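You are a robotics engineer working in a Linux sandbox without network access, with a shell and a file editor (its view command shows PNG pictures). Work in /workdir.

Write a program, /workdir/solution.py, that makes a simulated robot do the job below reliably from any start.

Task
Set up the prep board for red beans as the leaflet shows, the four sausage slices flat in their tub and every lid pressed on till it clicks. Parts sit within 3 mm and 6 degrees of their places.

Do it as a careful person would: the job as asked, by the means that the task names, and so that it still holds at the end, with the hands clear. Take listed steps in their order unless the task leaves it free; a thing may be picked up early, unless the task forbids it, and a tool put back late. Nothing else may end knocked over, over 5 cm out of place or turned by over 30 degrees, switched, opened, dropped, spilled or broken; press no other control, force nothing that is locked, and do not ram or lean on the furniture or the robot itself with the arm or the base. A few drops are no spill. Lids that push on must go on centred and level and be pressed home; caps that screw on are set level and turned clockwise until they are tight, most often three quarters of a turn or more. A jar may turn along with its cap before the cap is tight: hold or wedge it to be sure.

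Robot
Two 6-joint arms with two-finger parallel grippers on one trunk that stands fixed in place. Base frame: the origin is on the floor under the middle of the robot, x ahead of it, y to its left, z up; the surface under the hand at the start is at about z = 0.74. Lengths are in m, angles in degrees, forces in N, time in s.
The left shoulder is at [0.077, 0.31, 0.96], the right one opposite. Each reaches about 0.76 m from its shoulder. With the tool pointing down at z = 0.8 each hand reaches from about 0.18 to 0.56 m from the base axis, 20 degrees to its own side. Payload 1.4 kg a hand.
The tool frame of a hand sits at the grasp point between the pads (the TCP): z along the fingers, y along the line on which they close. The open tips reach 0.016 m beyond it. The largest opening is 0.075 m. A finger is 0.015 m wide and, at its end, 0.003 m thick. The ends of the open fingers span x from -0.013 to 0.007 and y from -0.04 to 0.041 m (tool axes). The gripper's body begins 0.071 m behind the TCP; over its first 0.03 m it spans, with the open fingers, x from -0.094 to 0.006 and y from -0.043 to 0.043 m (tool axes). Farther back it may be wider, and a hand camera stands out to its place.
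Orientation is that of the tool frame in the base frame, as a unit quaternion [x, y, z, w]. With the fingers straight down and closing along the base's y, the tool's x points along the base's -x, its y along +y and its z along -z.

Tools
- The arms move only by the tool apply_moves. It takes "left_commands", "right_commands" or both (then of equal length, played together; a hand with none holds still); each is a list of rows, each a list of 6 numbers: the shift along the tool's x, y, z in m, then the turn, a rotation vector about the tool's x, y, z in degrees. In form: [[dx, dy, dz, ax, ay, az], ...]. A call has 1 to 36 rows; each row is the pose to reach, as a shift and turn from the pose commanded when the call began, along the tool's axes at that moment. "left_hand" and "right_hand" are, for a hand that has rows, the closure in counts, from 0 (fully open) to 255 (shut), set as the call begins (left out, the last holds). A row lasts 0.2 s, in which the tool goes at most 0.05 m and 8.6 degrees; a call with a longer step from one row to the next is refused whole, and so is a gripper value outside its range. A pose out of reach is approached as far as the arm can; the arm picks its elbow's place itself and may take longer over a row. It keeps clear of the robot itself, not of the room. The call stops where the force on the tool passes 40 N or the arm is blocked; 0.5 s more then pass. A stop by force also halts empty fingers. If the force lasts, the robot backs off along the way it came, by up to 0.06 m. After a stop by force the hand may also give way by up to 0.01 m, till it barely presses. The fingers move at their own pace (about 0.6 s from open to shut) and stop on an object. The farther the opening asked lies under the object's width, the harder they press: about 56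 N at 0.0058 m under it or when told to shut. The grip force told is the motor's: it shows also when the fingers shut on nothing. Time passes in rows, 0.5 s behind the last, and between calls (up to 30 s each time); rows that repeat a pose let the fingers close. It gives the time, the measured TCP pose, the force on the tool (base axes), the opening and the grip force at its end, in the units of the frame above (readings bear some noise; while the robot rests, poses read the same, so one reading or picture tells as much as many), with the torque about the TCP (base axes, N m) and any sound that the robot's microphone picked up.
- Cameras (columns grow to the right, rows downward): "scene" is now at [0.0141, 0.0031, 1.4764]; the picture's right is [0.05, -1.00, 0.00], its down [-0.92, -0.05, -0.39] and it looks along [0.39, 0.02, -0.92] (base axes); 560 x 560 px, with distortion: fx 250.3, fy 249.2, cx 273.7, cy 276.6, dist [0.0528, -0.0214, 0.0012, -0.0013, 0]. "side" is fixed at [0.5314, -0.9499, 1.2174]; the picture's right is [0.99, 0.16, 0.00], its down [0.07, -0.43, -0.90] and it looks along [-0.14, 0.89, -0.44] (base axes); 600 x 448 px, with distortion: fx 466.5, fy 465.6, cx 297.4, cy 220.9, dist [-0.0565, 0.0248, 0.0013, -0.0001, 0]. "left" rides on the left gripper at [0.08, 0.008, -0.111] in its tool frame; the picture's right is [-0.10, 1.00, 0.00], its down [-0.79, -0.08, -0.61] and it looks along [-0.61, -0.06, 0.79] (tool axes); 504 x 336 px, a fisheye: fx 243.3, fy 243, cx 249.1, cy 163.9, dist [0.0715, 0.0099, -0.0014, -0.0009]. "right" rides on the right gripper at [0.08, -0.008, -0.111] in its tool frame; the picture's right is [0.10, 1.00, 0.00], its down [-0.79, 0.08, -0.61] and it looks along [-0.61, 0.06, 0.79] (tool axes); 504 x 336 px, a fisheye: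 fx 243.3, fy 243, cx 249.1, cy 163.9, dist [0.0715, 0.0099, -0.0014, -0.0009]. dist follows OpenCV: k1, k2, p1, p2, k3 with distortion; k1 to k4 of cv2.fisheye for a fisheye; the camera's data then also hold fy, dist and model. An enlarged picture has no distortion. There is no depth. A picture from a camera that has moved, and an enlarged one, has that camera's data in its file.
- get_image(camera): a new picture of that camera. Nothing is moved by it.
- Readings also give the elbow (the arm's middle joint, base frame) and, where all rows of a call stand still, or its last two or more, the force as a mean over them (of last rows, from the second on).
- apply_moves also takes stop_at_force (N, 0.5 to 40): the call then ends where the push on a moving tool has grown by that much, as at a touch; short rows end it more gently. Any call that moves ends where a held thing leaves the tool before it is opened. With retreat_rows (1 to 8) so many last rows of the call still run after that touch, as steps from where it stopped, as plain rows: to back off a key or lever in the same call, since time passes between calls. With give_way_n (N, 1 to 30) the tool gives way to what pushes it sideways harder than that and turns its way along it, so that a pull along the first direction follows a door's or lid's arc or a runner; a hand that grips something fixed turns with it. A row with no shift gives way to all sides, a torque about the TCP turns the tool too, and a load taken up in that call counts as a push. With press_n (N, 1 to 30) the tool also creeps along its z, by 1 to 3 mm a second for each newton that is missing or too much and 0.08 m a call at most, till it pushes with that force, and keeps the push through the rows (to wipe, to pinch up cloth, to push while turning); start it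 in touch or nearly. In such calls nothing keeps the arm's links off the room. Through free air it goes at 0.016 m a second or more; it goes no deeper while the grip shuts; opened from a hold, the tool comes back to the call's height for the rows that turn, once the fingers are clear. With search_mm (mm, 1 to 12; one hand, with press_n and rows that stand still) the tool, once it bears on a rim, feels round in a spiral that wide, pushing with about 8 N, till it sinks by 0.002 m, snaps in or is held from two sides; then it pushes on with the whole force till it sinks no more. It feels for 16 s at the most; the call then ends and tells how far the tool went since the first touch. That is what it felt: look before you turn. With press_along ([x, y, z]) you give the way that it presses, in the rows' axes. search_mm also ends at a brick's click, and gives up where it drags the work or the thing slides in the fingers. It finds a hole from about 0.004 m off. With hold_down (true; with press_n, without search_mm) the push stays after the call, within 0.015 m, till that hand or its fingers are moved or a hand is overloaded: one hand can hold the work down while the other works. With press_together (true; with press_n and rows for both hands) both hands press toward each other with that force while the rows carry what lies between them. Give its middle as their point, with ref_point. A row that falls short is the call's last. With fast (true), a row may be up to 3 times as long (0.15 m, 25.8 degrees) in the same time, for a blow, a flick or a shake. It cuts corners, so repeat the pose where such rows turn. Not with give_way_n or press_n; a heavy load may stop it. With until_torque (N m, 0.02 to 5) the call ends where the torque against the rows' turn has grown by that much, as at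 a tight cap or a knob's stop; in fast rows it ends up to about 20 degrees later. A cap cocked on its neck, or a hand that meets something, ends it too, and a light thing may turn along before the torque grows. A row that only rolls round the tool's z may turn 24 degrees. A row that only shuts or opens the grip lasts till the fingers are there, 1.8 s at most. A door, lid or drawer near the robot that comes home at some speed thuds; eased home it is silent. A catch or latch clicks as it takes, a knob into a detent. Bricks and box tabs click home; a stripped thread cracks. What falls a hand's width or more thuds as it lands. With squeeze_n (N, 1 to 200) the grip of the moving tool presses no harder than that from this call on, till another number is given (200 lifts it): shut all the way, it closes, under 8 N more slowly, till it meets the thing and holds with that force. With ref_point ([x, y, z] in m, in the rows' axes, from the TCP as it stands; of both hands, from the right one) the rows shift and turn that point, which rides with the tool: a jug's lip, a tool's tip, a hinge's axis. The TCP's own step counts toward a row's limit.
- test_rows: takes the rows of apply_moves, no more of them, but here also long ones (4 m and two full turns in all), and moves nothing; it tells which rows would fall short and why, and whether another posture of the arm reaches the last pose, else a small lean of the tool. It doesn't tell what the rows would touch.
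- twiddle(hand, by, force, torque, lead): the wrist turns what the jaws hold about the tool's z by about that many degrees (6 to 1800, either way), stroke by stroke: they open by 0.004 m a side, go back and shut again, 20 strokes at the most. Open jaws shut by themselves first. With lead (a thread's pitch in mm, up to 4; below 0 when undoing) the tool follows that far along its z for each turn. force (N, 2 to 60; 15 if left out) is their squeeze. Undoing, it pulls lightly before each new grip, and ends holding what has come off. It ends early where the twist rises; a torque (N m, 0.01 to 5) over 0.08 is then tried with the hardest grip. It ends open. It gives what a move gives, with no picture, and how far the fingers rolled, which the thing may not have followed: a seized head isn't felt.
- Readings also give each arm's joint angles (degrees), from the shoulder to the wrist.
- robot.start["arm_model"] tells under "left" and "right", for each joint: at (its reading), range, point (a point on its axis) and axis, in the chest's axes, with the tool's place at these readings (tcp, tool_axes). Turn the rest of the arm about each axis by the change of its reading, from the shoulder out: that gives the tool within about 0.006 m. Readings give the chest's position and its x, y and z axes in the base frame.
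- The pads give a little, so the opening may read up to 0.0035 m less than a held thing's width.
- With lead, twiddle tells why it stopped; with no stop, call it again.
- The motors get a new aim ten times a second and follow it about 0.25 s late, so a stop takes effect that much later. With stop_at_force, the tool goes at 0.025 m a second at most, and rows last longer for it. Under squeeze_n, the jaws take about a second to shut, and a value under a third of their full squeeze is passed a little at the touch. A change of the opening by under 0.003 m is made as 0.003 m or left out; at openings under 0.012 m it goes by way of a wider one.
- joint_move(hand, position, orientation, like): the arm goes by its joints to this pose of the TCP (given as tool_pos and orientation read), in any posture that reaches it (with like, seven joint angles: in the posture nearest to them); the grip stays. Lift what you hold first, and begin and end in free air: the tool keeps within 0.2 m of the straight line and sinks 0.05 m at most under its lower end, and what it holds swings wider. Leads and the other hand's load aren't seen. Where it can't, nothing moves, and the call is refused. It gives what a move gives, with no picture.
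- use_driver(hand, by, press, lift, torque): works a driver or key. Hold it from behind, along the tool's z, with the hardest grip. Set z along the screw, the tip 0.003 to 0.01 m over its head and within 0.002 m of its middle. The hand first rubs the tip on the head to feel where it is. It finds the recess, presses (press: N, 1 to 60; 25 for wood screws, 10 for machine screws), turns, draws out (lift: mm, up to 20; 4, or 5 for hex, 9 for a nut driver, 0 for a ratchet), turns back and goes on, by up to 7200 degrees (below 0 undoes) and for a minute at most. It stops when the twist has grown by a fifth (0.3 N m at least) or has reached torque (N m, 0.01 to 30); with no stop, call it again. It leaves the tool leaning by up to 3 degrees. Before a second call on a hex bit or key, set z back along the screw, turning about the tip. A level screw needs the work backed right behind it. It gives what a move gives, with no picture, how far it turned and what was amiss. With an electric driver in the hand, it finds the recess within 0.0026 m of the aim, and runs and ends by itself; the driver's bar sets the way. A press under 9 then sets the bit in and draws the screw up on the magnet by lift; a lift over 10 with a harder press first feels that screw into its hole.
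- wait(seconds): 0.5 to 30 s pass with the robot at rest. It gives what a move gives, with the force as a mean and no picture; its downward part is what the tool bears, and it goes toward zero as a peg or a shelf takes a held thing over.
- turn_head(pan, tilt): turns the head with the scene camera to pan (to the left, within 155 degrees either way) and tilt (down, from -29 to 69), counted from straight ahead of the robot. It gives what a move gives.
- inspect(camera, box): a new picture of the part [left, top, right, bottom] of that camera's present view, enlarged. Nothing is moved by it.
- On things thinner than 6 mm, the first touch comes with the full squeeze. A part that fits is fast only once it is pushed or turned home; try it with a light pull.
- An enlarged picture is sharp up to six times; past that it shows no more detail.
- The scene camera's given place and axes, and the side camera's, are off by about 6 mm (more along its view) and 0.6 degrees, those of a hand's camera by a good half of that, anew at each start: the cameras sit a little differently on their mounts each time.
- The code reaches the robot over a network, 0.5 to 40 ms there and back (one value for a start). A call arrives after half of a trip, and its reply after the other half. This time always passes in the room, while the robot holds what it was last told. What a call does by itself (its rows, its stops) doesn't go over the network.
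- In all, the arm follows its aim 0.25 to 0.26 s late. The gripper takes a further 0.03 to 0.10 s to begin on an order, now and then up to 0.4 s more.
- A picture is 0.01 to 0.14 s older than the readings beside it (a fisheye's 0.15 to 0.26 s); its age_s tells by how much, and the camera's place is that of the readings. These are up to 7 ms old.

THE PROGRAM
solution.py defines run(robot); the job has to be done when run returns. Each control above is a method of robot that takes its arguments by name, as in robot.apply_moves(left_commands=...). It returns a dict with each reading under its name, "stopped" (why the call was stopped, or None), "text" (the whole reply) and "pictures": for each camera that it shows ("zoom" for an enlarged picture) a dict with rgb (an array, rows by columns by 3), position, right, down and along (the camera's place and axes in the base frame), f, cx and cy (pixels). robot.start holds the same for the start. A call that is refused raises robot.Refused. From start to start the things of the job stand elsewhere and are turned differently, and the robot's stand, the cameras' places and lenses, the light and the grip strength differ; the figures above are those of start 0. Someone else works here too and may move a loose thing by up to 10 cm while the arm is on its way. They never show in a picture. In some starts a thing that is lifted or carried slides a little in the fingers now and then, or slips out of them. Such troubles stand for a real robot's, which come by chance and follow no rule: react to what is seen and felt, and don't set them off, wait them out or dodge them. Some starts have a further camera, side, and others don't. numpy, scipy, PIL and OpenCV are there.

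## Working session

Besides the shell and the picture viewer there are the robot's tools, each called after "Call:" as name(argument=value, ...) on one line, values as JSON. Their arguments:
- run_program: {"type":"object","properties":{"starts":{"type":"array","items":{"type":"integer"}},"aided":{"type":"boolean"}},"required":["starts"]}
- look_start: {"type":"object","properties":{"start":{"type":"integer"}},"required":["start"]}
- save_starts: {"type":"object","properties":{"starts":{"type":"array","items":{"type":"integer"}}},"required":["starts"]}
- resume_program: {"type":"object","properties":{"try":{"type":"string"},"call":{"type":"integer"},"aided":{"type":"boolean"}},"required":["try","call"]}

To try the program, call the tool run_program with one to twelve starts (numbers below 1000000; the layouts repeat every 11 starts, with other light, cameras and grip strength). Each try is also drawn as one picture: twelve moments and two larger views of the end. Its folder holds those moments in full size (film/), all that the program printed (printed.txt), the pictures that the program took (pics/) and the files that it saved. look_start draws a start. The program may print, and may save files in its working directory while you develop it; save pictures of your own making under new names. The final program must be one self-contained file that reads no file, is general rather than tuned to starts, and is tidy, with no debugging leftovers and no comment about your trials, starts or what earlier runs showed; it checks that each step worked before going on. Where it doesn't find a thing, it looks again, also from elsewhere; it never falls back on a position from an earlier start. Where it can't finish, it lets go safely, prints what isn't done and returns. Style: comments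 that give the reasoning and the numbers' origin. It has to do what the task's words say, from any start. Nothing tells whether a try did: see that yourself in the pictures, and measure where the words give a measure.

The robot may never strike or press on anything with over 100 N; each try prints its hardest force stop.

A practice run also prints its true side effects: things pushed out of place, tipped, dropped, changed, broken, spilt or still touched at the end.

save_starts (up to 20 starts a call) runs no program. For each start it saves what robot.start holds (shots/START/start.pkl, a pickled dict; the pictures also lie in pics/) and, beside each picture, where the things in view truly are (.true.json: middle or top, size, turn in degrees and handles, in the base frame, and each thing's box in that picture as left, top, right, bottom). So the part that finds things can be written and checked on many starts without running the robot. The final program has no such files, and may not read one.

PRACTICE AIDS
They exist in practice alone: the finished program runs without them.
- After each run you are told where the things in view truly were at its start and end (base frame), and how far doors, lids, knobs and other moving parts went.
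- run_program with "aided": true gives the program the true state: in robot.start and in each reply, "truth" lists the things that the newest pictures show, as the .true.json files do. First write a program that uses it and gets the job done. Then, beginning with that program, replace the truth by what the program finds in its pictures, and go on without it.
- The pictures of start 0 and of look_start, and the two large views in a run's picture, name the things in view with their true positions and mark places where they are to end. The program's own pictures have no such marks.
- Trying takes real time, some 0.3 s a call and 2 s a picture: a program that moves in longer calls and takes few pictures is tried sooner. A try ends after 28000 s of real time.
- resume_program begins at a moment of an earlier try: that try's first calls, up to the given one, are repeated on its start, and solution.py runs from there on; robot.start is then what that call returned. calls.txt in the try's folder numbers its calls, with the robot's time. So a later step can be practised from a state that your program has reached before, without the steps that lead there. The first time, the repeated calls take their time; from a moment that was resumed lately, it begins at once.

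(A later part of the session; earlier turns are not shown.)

```bash
cd /workdir; cat src/s7_job.py
```

```text
# ---------------------------------------------------------------------------
# The job
# ---------------------------------------------------------------------------

# Push fits take up to about 25 N; the robot stops by itself at 40 N.
LID_FORCE = 32
# If all goes well, a part takes up to four moves: two stopovers, placing, and pressing or checking.
MOST_MOVES, MOST_MENDS, MOST_DRAGS, MOST_SETBACKS = 20, 20, 4, 30


class Job:

    def __init__(self, robot):
        self.robot = robot
        self.scene = Scene()
        self.hands = [Hand(robot, side) for side in SIDES]
        self.out = None  # the hand that is over the table
        self.stance = None  # the last one that it took up
        self.eye = None  # the head camera's true pose
        # A fit to a picture that shows nothing of its things fails with a ValueError.
        self.troubles = (Trouble, robot.Refused, ValueError)
        self.moves, self.mends, self.drags, self.rescues, self.presses = (collections.Counter() for _ in range(5))

    # --- Getting about -----------------------------------------------------

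    def travel(self, hand, goal, opening=None):
        """Brings a hand above goal, the other one out of its way first."""
        if self.out not in (None, hand):
            self.park()
        self.out = hand
        route = plan_route(hand, goal, Room(self.scene, [hand.held]))
        if not route:
            raise Trouble(f'the {hand.side} hand has no free way to {goal.p.round(3)}')
        here = hand.pose
        height = route[0].p[2] - here.p[2]
        if height > 0.002:
            # Slowly out of the narrow first, and the fingers move only once they are clear.
            hand.follow([here.shifted(UP * min(rise, height)) for rise in (0.004, 0.01, 0.02, 0.04)] + route[:1],
                        rest=0)
        hand.arrive(route[1:], opening)

    def park(self):
        if self.out:
            self.travel(self.out, parked(self.out.side))
            self.out = None

    # --- Looking -----------------------------------------------------------

    def head_view(self):
        """The head's whole picture, and a sharper one of the table made of three enlargements."""
        robot = self.robot
        whole = View(robot.get_image(camera='scene')['pictures']['scene'], self.eye)
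        pictures = []
        for y in (0.41, 0, -0.41):
            corners = whole.project(np.array([(x, y + dy, z) for x, z in ((0.22, TABLE_Z), (0.83, 0.8))
                                              for dy in (-0.27, 0.27)]))
            box = np.r_[np.maximum(corners.min(0), 0), np.minimum(corners.max(0), whole.size)]
            pictures.append(robot.inspect(camera='scene', box=[int(v) for v in box])['pictures']['zoom'])
        return whole, stitch(pictures, self.eye)

    def first_survey(self):
        scene = self.scene
        for hand in self.hands:
            hand.send(joint_sweep(hand.side, hand.reading, parked(hand.side)), FULL_OPENING)
        for pan, tilt in ((0, 58), (0, 50), (10, 62), (-10, 62)):
            self.robot.turn_head(pan=pan, tilt=tilt)
            self.robot.wait(seconds=0.5)
            whole, view = self.head_view()
            table = table_tone(view)
            # The head camera's stated pose is worst along its line of sight.
            scene.board = find_board(view, table, spread((0.006, 0.006, 0.012), 0.5 * DEG))
            if scene.board:
                self.eye = whole.pose = view.pose
                scene.leaflet, scene.wall = find_leaflet(view, table), find_wall(whole)
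                return scene.search(view, tidy=True)
        raise Trouble('the prep board is not to be seen')

    def survey(self, least=CLEAR_FIND):
        self.park()
        _, view = self.head_view()
        for part in self.scene.review(view):
            # Among the others on the board the head may miss it, so a hand looks closer.
            if part not in self.scene.placed or not self.confirm(part):
                self.scene.forget(part)
        self.scene.search(view, least=least)

    def stand_over(self, hand, azimuth, distance, z, turn, tilt):
        """Brings the hand over the table and returns the point under it. Angles count toward its own side."""
        mirror = SIDES[hand.side] * DEG
        point = arm_base(hand.side) * (1, 1, 0) + rot_z(azimuth * mirror) @ (distance, 0, z)
        self.travel(hand, Pose(point, tool_axes((azimuth + turn) * mirror, tilt * DEG)), FULL_OPENING)
        return np.r_[point[:2], TABLE_Z]

    def calibrate(self, hand):
        """Three views from unlike postures tell the joints' errors apart."""
        for posture in ((-35, 0.40, 0.93, 0, 15), (-30, 0.42, 0.90, 40, 10), (-15, 0.48, 0.90, -25, 35)):
            point = self.stand_over(hand, *posture)
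            hand.see_fingers(hand.picture(hand.pose.p, 100))
            hand.place_view(hand.picture(), self.scene, point, 8)

    def seek(self, part):
        """Looks for a part with the head, then with the hands, which see behind things."""
        if part.kind == 'slice':
            self.peek()
        self.survey(least=0.15)
        for turn, hand, azimuth in itertools.product((0, -40, 40), self.hands, (-40, -15, 10)):
            if part.pose is not None:
                return
            point = self.stand_over(hand, azimuth, 0.38, 0.97, turn, 20)
            view = hand.picture()
            hand.place_view(view, self.scene, point, 8)
            self.scene.search(view)

    def look(self, hand, target, point, half=140):
        """Takes a picture round a point, where the target has to be unless it is hidden, and learns from it."""
        for boldness in (5, 10, 10):
            view = hand.picture(point, half) if half else hand.picture()
            fit = hand.place_view(view, self.scene, point, boldness)
            there = target is None or fit and (fit.support[target] > 0.3 or fit.seen[target] < 0.12)
            jar, support = target, fit and target and fit.support[target] * (fit.seen[target] > 0.3)
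            if hand.held:
                jar, support = hand.held, hand.see_held(view, self.scene)
            if support and support > 0.55 and jar.kind == 'jar' and not (jar.fallen or hand.suspected):
                read_label(view, jar, self.scene.things)
            if there and not hand.suspected:
                break
            # From a little higher there are other things in front and behind.
            hand.follow([hand.pose.shifted(UP * 0.02)], rest=5)
        hand.suspected = None
        if not there:
            raise Trouble(f'the {target} is not where it was')
        return view

    def examine(self, part):
        """Fits a part that is in its place to the view of a hand over it.

        Returns a stance with the fingertips on it, and the share of its outline that agrees."""
        scene = self.scene
        room = Room(scene, [part, scene.host(part)] + scene.slices)
        options = by_cost(Stance(hand, Hold(part, tilt, 0.0, 0.0), part.pose.p, room, -2 * part.radius)
                          for hand in self.hands for tilt in TILTS if tilt > 0)
        if not options:
            raise Trouble(f'no hand gets at the {part}')
        stance = self.stance = min(options, key=lambda option: option.cost + 0.3 * (option.hand is not self.out))
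        self.travel(stance.hand, stance.tool(part.pose.p).shifted(UP * 0.035), FULL_OPENING)
        view = self.look(stance.hand, scene.board, part.top)
        poses, doubt = [part.pose], part.doubt
        if part.kind == 'lid' and part not in scene.clicked:
            # Set on over 3 mm off, a lid rides on the rim with one side, and leans 12 degrees to the other.
            poses += [part.pose.nudged(np.r_[0.004 * low + 0.002 * UP, 12 * DEG * axis]) for low, axis in zip(*ring(8))]
            doubt = spread(0.0012, (1.5 * DEG, 1.5 * DEG, 0))
        fits = []
        for part.pose in poses:
            fits.append((Fit(view, {part: doubt}, scene.things, FIXED, 0).support[part], part.pose))
        support, part.pose = max(fits, key=lambda pair: pair[0] - 0.3 * pair[1].lean)
        return stance, support

    def confirm(self, part):
        """Whether a part is in its place. Shadows and its neighbours may spoil much of its outline."""
        return self.examine(part)[1] > 0.25

    def peek(self):
        """Looks down into the slices' tub, and brings the record of what it holds in line with that."""
        scene, tub = self.scene, self.scene.tubs[-1]
        inside = [part for part in scene.placed if part.kind == 'slice']
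        plan = plan_peek(self.hands, scene, tub, tub.height - TUB_FLOOR - len(inside) * SLICE_PITCH, self.out)
        if not plan and len(inside) == len(scene.slices):
            raise Trouble(f'no hand can look into the {tub}')
        if not plan:
            # In a far tub only the last slice shows, but that is at its height only if all lie flat.
            scene.checked = inside
            return
        hand, tool = plan
        self.travel(hand, tool, FULL_OPENING)
        self.look(hand, tub, tub.top, 0)
        count = scene.see_stack(self.look(hand, tub, tub.top, 60))
        if count < len(inside):
            scene.forget(inside[-1])
            raise Trouble(f'a {inside[-1]} does not lie flat in its tub')
        # One that was lost on the way may have fallen in.
        fallen_in = [part for part in scene.slices if part.pose is None][:count - len(inside)]
        for part in fallen_in:
            part.pose, part.unsure = Pose(), False
        scene.placed += fallen_in
        scene.checked = inside + fallen_in
        scene.anchor()

    def inspect(self, part):
        """Makes out how a part lies that has been dropped or has given trouble."""
        scene, near = self.scene, part.middle
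        # Along its axis, the camera sees one of its ends.
        along = np.abs(np.cos(HEADINGS - direction(part.pose.R[:, 2]))) * math.sin(part.pose.lean)
        stance = plan_look(self.hands, scene, part, 2 * along)
        part.unsure = False
        if not stance:
            return
        stance.blame()
        self.travel(stance.hand, stance.tool(part.spot), FULL_OPENING)
        scene.forget(part)
        self.look(stance.hand, None, near, 0)
        if not scene.make_out(self.look(stance.hand, None, near), part, near):
            part.pose, part.unsure = None, True
            part.mirages.append(near)

    def find_label(self, jar):
        """Looks at a jar from where an end of its label is likeliest to show, till it has been seen.

        Returns whether that could be done."""
        while not jar.label_known:
            chance = np.mean([shows_label_end(direction(jar.pose.R @ middle)) for middle in jar.label_middles()], 0)
            for heading in jar.label_looks:
                chance[np.abs(wrap(HEADINGS - heading)) < 25 * DEG] = 0
            stance = plan_look(self.hands, self.scene, jar, np.where(chance > 0.2, 3 * chance, -math.inf))
            if not stance:
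                return False
            jar.label_looks.append(stance.heading)
            self.travel(stance.hand, stance.tool(jar.spot), FULL_OPENING)
            self.look(stance.hand, jar, jar.middle, 0)
            self.look(stance.hand, jar, jar.middle, 70)
        return True

    # --- Handling ----------------------------------------------------------

    def take(self, stance):
        hand, hold, part = stance.hand, stance.hold, stance.hold.part
        self.stance = stance
        self.travel(hand, hold.grasp(stance.heading), stance.opening)
        for half in (0, 140, 140, 140):
            self.look(hand, part, part.middle, half)
            hover = hold.grasp(stance.heading).shifted(UP * (hold.depth + 0.012))
            if half and norm(hover.p - hand.pose.p) < 0.005:
                break
            hand.settle(hover, 0.003, rest=3)
        grasp = hold.grasp(stance.heading)
        hand.settle(grasp.shifted(UP * (hold.depth + 0.005)), 0.0018)
        if hand.settle(grasp, 0.0015, 0.005, stop_at_force=8) > min(0.009, 0.45 * hold.depth):
            raise Trouble(f'the fingers did not get down round the {part}')
        if not hand.close_on(part, hold.width):
            hand.grip(stance.opening)
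            raise Trouble(f'the fingers did not close on the {part}')

    def line_up(self, hand, target, aim, height):
        """Brings the hand to this height over the pose aim(), which pictures of the target refine."""
        self.travel(hand, aim())
        self.look(hand, target, aim().world(hand.in_hand.p), 0)
        for _ in range(3):
            hand.settle(aim().shifted(UP * (height + 0.006)), 0.003, rest=3)
            self.look(hand, target, aim().world(hand.in_hand.p))
            miss = hand.held.pose.step_to(aim() @ hand.in_hand)
            if norm(miss[:2]) < 0.004 and norm(miss[3:5]) < 2.5 * DEG:
                break
        hand.settle(aim().shifted(UP * height), 0.0009, CREEP)
        return aim()

    def let_go(self, stance):
        hand, part = stance.hand, stance.hand.held
        if hand.has_lost_hold():
            raise Trouble(f'the {part} has left the fingers')
        hand.grip(stance.opening)
        part.pose, hand.held = hand.pose @ hand.in_hand, None
        # Each grasp turns a jar by a degree or two.
        part.doubt_label(0.1)

    def set_down(self, stance):
        hand, part = stance.hand, stance.hand.held
        self.travel(hand, hand.carrying(stance, stance.spot))
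        self.look(hand, None, stance.spot, 0)
        down = hand.carrying(stance, stance.spot)
        hand.settle(down.shifted(UP * 0.012), 0.002)
        hand.lower(down, 5)
        self.let_go(stance)
        part.pose = part.resting(np.r_[part.spot[:2], TABLE_Z], part.pose.R)
        part.doubt, part.unsure = on_table(0.003), isinstance(stance.hold, Clasp)

    def seat(self, stance):
        hand, part, scene = stance.hand, stance.hand.held, self.scene
        planned = stance.heading

        def aim():
            if self.minds_label(part):
                axes = hand.carrying(stance, stance.spot).R @ hand.in_hand.R
                stance.heading += scene.label_turn(part, axes)
                if abs(stance.heading - planned) > 15 * DEG:
                    raise Trouble(f'the label of the {part} is not where it was thought to be')
            return hand.carrying(stance, scene.board.seat(part))

        for _ in range(3):
            if hand.lower(self.line_up(hand, scene.board, aim, Board.DEPTH + 0.004), 8) < Board.DEPTH / 2:
                return self.let_go(stance)
        raise Trouble(f'the {part} does not go into its recess')

    def fill_in(self, stance):
        hand = stance.hand
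        tub = self.scene.host(hand.held)
        down = self.line_up(hand, tub, lambda: hand.carrying(stance, tub.top), 0.005)
        # Opened inside the tub's mouth, the fingertips would take hold of it.
        tips = down.world([(x, y, TIP) for x in (-0.0045, 0.007) for y in (-0.02, 0.02)])[:, 2].min()
        hand.settle(down.shifted(UP * (tub.top[2] + 0.0045 - tips)), 0.0009, CREEP)
        self.let_go(stance)
        if hand.opening < stance.opening - 0.002:
            hand.grip(hand.opening - 0.006)

    def put_on(self, stance):
        hand, lid, scene = stance.hand, stance.hand.held, self.scene
        clicks = hand.clicks
        down = self.line_up(hand, scene.host(lid), lambda: hand.carrying(stance, scene.goal(lid)), LID_RESTING + 0.003)
        hand.lower(down, 6)
        self.let_go(stance)
        self.presses[lid] = 0
        if hand.clicks > clicks:
            scene.clicked.append(lid)

    def press_home(self, lid):
        """Presses on the lid's middle with the shut fingertips; held by its rim, it would slip first."""
        scene = self.scene
        self.presses[lid] += 1
        tries = self.presses[lid]
        stance, support = self.examine(lid)
        if support < 0.35 and tries == 1:
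            raise Trouble(f'the {lid} is not to be seen on its tub')
        askew = lid.pose.lean > 5 * DEG
        if tries > (2 if askew else 3):
            # It is taken off and put on anew.
            scene.placed.remove(lid)
            lid.doubt = spread(0.002, (2 * DEG, 2 * DEG, 0))
            return
        hand, clicks = stance.hand, stance.hand.clicks
        touch, top = stance.tool(scene.goal(lid)), stance.tool(lid.pose.p)
        hand.grip(0, squeeze_n=40)
        hand.settle(touch.shifted(UP * 0.01), 0.0015)
        try:
            if askew:
                # Drawn toward its high side, it drops over the rim.
                high = -unit(lid.pose.R[:, 2] * (1, 1, 0))
                hand.stroke([top] + [top.shifted(0.012 * rot_z(veer * DEG) @ high) for veer in (0, 50, -50)], 4)
                if tries == 1:
                    return  # It is looked at again before it is pressed.
            elif tries > 1:
                hand.stroke([touch] + [touch.shifted(0.012 * radial) for radial in ring(8)[0]] + [touch], 2.5)
            hand.press(touch, LID_FORCE)
        finally:
            if hand.clicks > clicks:
                scene.clicked.append(lid)
            scene.anchor()
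        if lid not in scene.clicked:
            raise Trouble(f'the {lid} has not clicked')

    def draw_in(self, drag):
        hand, part = drag.hand, drag.part
        self.drags[part] += 1
        self.travel(hand, drag.tool(part.pose.p), FULL_OPENING)
        self.look(hand, part, part.middle)
        hand.grip(Drag.OPENING, squeeze_n=40)
        on = drag.tool(part.pose.p)
        hand.settle(on.shifted(UP * 0.012), 0.002)
        hand.stroke([on.shifted(drag.pull * share) for share in np.linspace(0, 1, 6)], drag.force)
        part.pose = None
        self.survey()

    # --- The order of things -----------------------------------------------

    def carry(self, move):
        scene, part = self.scene, move.pick.hold.part
        self.take(move.pick)
        if not move.put.for_good:
            return self.set_down(move.put)
        {'tub': self.seat, 'jar': self.seat, 'slice': self.fill_in, 'lid': self.put_on}[part.kind](move.put)
        scene.placed.append(part)
        scene.anchor()
        # Of the 6 degrees allowed, 1.5 are left for the error of the look.
        if self.minds_label(part) and self.find_label(part) and abs(scene.label_turn(part, part.pose.R)) > 4.5 * DEG:
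            scene.placed.remove(part)
            print(f'The label of the {part} is askew.')

    def minds_label(self, part):
        """A jar is to show its label as on the leaflet. If that fails again and again, it goes in as it is."""
        return part.kind == 'jar' and self.moves[part] < MOST_MOVES - 6

    def tidy_up(self):
        """Makes one move for a part that is not ready to be taken; returns whether there was one."""
        scene, hands = self.scene, self.hands
        for part in (part for part in scene.loose if self.mends[part] < MOST_MENDS):
            room, action = Room(scene, [part]), None
            if part.unsure:
                action = functools.partial(self.inspect, part)
            elif part.astray:
                move = (plan_righting(hands, scene, part) if part.fallen
                        else plan_fetch(stances(hands, part, part.pose.p, room), room, part))
                action = move and functools.partial(self.carry, move)
            if not action and not part.fallen:
                # From 0.68 m on, a grasp needs a straight elbow, or the camera nearly on the
                # table. Such parts are drawn in first, while little stands in the arm's way.
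                drag = self.drags[part] < MOST_DRAGS and plan_drag(hands, scene, part, 0.68)
                action = drag and functools.partial(self.draw_in, drag)
            if action:
                self.mends[part] += 1
                action()
                return True
        return False

    def bring_on(self, part):
        """Makes one move that brings a part nearer to its place; returns whether there was one."""
        scene, hands = self.scene, self.hands
        if not self.minds_label(part):
            move = plan_move(hands, scene, part)
        elif self.find_label(part):
            move = plan_move(hands, scene, part, scene.label_turn(part, part.pose.R))
        else:
            room = Room(scene, [part])
            move = plan_fetch(stances(hands, part, part.pose.p, room), room, part)
        if move and move.put.for_good and self.rescues[part] < 3:
            rescue = plan_rescue(hands, scene, part)
            self.rescues[part] += bool(rescue)
            move = rescue or move
        drag = not move and self.drags[part] < MOST_DRAGS and plan_drag(hands, scene, part, 0.6)
        if move:
            self.carry(move)
        elif drag:
            self.draw_in(drag)
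        return bool(move or drag)

    def advance(self, todo):
        """Makes one move that brings one of these parts on."""
        for part in todo:
            if part in self.scene.placed:
                self.moves[part] += 1 if part.kind == 'lid' else 4
                return self.press_home(part) if part.kind == 'lid' else self.peek()
        if self.tidy_up():
            return
        for part in (part for part in todo if part.pose is not None and not part.fallen):
            self.moves[part] += 1
            if self.bring_on(part):
                return
            self.moves[part] -= 1
        part = todo[0]
        self.moves[part] += 3
        if part.pose is None:
            return self.seek(part)
        clearing = plan_clearing(self.hands, self.scene, part)
        if not clearing:
            part.unsure = True
            raise Trouble(f'there is no way to bring the {part} to its place')
        self.carry(clearing)

    def pending(self):
        """What is left to do of the first unfinished step of the leaflet."""
        scene = self.scene
        for parts in (scene.tubs, scene.slices, scene.lids, scene.jars):
            todo = [part for part in parts
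                    if scene.is_due(part) and not scene.is_done(part) and self.moves[part] < MOST_MOVES]
            if todo:
                # The hand reaches over the nearer places, so the farthest is filled first.
                return sorted(todo, key=lambda part: -min(bearing(side, scene.goal(part))[1] for side in SIDES))
        return []

    def free_hand(self):
        """Sets down on a free place whatever the hand still holds."""
        hand = self.out
        if not hand or not hand.held:
            return
        part = hand.held
        hand.send([])
        if hand.has_lost_hold():
            hand.held, part.pose = None, None
            return
        room = Room(self.scene, [part])
        spots = free_spots(room, part)
        hold = self.stance.hold
        least = hold.cost + part.mishaps[hand.side, hold.tilt]
        # The nearest place at which the hand has ease; failing that, the nearest at all.
        for most, spot in itertools.product((least + 1, math.inf), spots[np.argsort(norm(spots - hand.pose.p))]):
            stance = Stance(hand, hold, spot, room)
            if stance.cost < most and plan_route(hand, hand.carrying(stance, spot), room):
                return self.set_down(stance)
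        raise Trouble(f'there is no place to set the {part} down')

    def work(self):
        """Does the job, as far as it can be done."""
        self.first_survey()
        # The head checks on everything after each step of the leaflet, and after any trouble.
        step, setbacks, fresh = 'tub', 0, list(self.hands)
        while setbacks < MOST_SETBACKS:
            try:
                if fresh:
                    self.calibrate(fresh.pop())
                    continue
                self.free_hand()
                todo = self.pending()
                if not todo or todo[0].kind != step:
                    self.survey()
                    todo = self.pending()
                    if not todo:
                        return
                    step = todo[0].kind
                self.advance(todo)
            except self.troubles as trouble:
                print(f'Trouble: {trouble}.')
                step, setbacks = None, setbacks + 1
                if self.stance:
                    self.stance.blame()
                    part = self.stance.hold.part
                    part.unsure = part not in self.scene.placed

    def withdraw(self):
        """Leaves the hands empty and clear of everything."""
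        for _ in range(3):
            try:
                self.free_hand()
                return self.park()
            except self.troubles as trouble:
                print(f'Trouble: {trouble}.')

    def report(self):
        scene = self.scene
        for part in scene.tubs + scene.slices + scene.lids + scene.jars:
            if not scene.is_done(part):
                last = 'has not clicked' if part.kind == 'lid' else 'has not been seen flat in its tub'
                print(f'Not done: the {part} {last if part in scene.placed else "is not in its place"}.')
        # There is no mending this, since the fingers don't fit in beside a slice.
        for level, offset in scene.scatter.items():
            if offset > 0.003:
                print(f'Not done: slice {level} lies flat in its tub, but {1000 * offset:.1f} mm off its axis.')


def run(robot):
    job = Job(robot)
    try:
        job.work()
    except job.troubles as trouble:
        print(f'Giving up: {trouble}.')
    finally:
        job.withdraw()
        job.report()
```

```bash
cd /workdir/dev; cat x23.py; cat h14.py; python h14.py 060
```

```text
# drops one slice on another on the table, again and again; ends by raising
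LIMIT[:]=[260,900]
import os
CONDS=[(43,0,0),(31,0,0),(43,8,0),(31,8,0),(36,0,0),(24,0,0)]
def run(robot):
    j=JOB[0]=Job(Spy(robot)); sc=j.scene; RN=np.random.default_rng(); out=[]
    try:
        j.first_survey(); hand=j.hands[1]; j.calibrate(hand)
        S=[s for s in sc.slices if s.pose.p[2]<.742]
        tilt=RN.choice([10,38])*DEG
        def st(p,without): return Stance(hand,Hold(p,tilt,0.003*math.sin(tilt)),p.pose.p,Room(sc,without))
        S.sort(key=lambda p:st(p,[p]).cost); B=S[0]
        A=min((s for s in sc.slices if s is not B),key=lambda p:st(p,[p]).cost)
        pick=st(A,[A]); put=Stance(hand,pick.hold,B.top,Room(sc,[A,B]),LEAVING)
        log('COSTS',pick.cost,put.cost)
        if put.cost==math.inf or pick.cost==math.inf: raise SystemExit('no stance')
        j.take(pick)
        j.line_up(hand,B,lambda:hand.carrying(put,B.top),0.02)
        def both():
            T=sorted((np.array(t['centre']).tolist()+[t.get('tilt') or 0] for t in TRUTH if t['name']=='thick sausage slice' and norm((np.array(t['centre'])-B.middle+D[0])[:2])<.03),key=lambda a:a[2])
            return np.array(T)
        D=[np.zeros(3)]; hand.picture(); T=both(); D[0]=(B.middle-T[0,:3])*(1,1,0); log('DELTA',D[0],T)
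        order=list(RN.permutation(len(CONDS)))*5
        for k in order:
            h,lean,mode=CONDS[k]
            aim=hand.carrying(put,B.top+UP*h*.001)
            if lean:
                mid=aim.world(hand.in_hand.world(UP*.006)); R=rot(aim.R[:,1]*lean*DEG*RN.choice([-1,1]))
                aim=Pose(mid+R@(aim.p-mid),R@aim.R)
            hand.settle(aim,0.0012)
            hand.picture(); T0=both()
            release(hand,put,mode)
            hand.picture(); T1=both()
            hand.held=None
            if len(T0)<2 or len(T1)<2 or T1[1,2]-T1[0,2]<.01: log('BAD',T0,T1); break
            M=rot_z(-put.heading)*1e3
            out.append(dict(h=h,lean=lean,mode=mode,tilt=round(tilt/DEG),off=M@(T0[1,:3]-T0[0,:3]),move=M@(T1[1,:3]-T0[1,:3]),base=M@(T1[0,:3]-T0[0,:3]),lean0=T0[1,3]))
            log('RESULT',out[-1]); pickle.dump(out,open('table.pkl','wb'))
            B.pose=Pose(np.r_[(T1[0,:3]+D[0])[:2],TABLE_Z]); A.pose=Pose(np.r_[(T1[1,:3]+D[0])[:2],TABLE_Z+.0126])
            g=pick.hold.grasp(put.heading)
            hand.follow([g.shifted(UP*.012)],GENTLE,rest=2,opening=pick.opening)
            hand.settle(g,0.0018,0.005)
            if not hand.close_on(A,pick.hold.width): log('BAD grasp'); break
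    except Exception as e:
        import traceback; log(traceback.format_exc()); _print('CRASH',repr(e)[:200])
    raise SystemExit('experiment over')
def release(hand,put,mode):
    hand.grip(put.opening)
import pickle,glob,sys,numpy as np,collections
np.set_printoptions(precision=1,suppress=True,linewidth=220,floatmode='fixed')
R=[]
for d in sorted(sum((glob.glob(f'/workdir/runs/{a}*') for a in sys.argv[1:]),[])):
    try: r=pickle.load(open(d+'/table.pkl','rb'))
    except Exception: r=[]
    print(d[-9:],len(r),r and r[0]['tilt'],end='; '); R+=r
print()
G=collections.defaultdict(list)
for r in R: G[r['h'],r['lean'],r['mode']].append(r)
for k in sorted(G):
    m=np.array([r['move'][:2] for r in G[k]]); n=np.hypot(*m.T)
    print(k,len(n),'rms %.2f'%np.sqrt((n**2).mean()),'mean',m.mean(0),'z %.0f'%np.mean([r['off'][2]-12.6 for r in G[k]]),np.sort(n)[::-1][:14])
0_start79 27 10; 0_start80 24 38; 0_start81 27 38; 0_start82 25 38; 0_start83 27 10; 0_start84 26 10; 0_start85 25 38; 0_start87 26 38; 
(24, 0, 0) 35 rms 0.81 mean [-0.3  0.0] z 23 [1.4 1.4 1.4 1.4 1.4 1.4 1.4 1.0 1.0 1.0 1.0 1.0 1.0 1.0]
(31, 0, 0) 35 rms 0.86 mean [-0.3  0.2] z 29 [2.2 2.2 1.4 1.4 1.4 1.4 1.4 1.0 1.0 1.0 1.0 1.0 1.0 0.0]
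(31, 8, 0) 34 rms 1.68 mean [-0.2  0.2] z 30 [3.6 3.2 2.8 2.2 2.2 2.2 2.2 2.0 2.0 2.0 2.0 1.4 1.4 1.4]
(36, 0, 0) 35 rms 0.85 mean [-0.2 -0.0] z 34 [2.2 2.0 1.4 1.4 1.4 1.0 1.0 1.0 1.0 1.0 1.0 1.0 1.0 1.0]
(43, 0, 0) 34 rms 1.07 mean [-0.4  0.1] z 41 [3.0 2.8 2.2 2.2 1.4 1.0 1.0 1.0 1.0 1.0 1.0 1.0 1.0 1.0]
(43, 8, 0) 34 rms 2.09 mean [-0.6 -0.1] z 42 [5.0 4.1 3.6 3.2 3.2 3.0 2.8 2.2 2.2 2.2 2.0 2.0 2.0 2.0]
```

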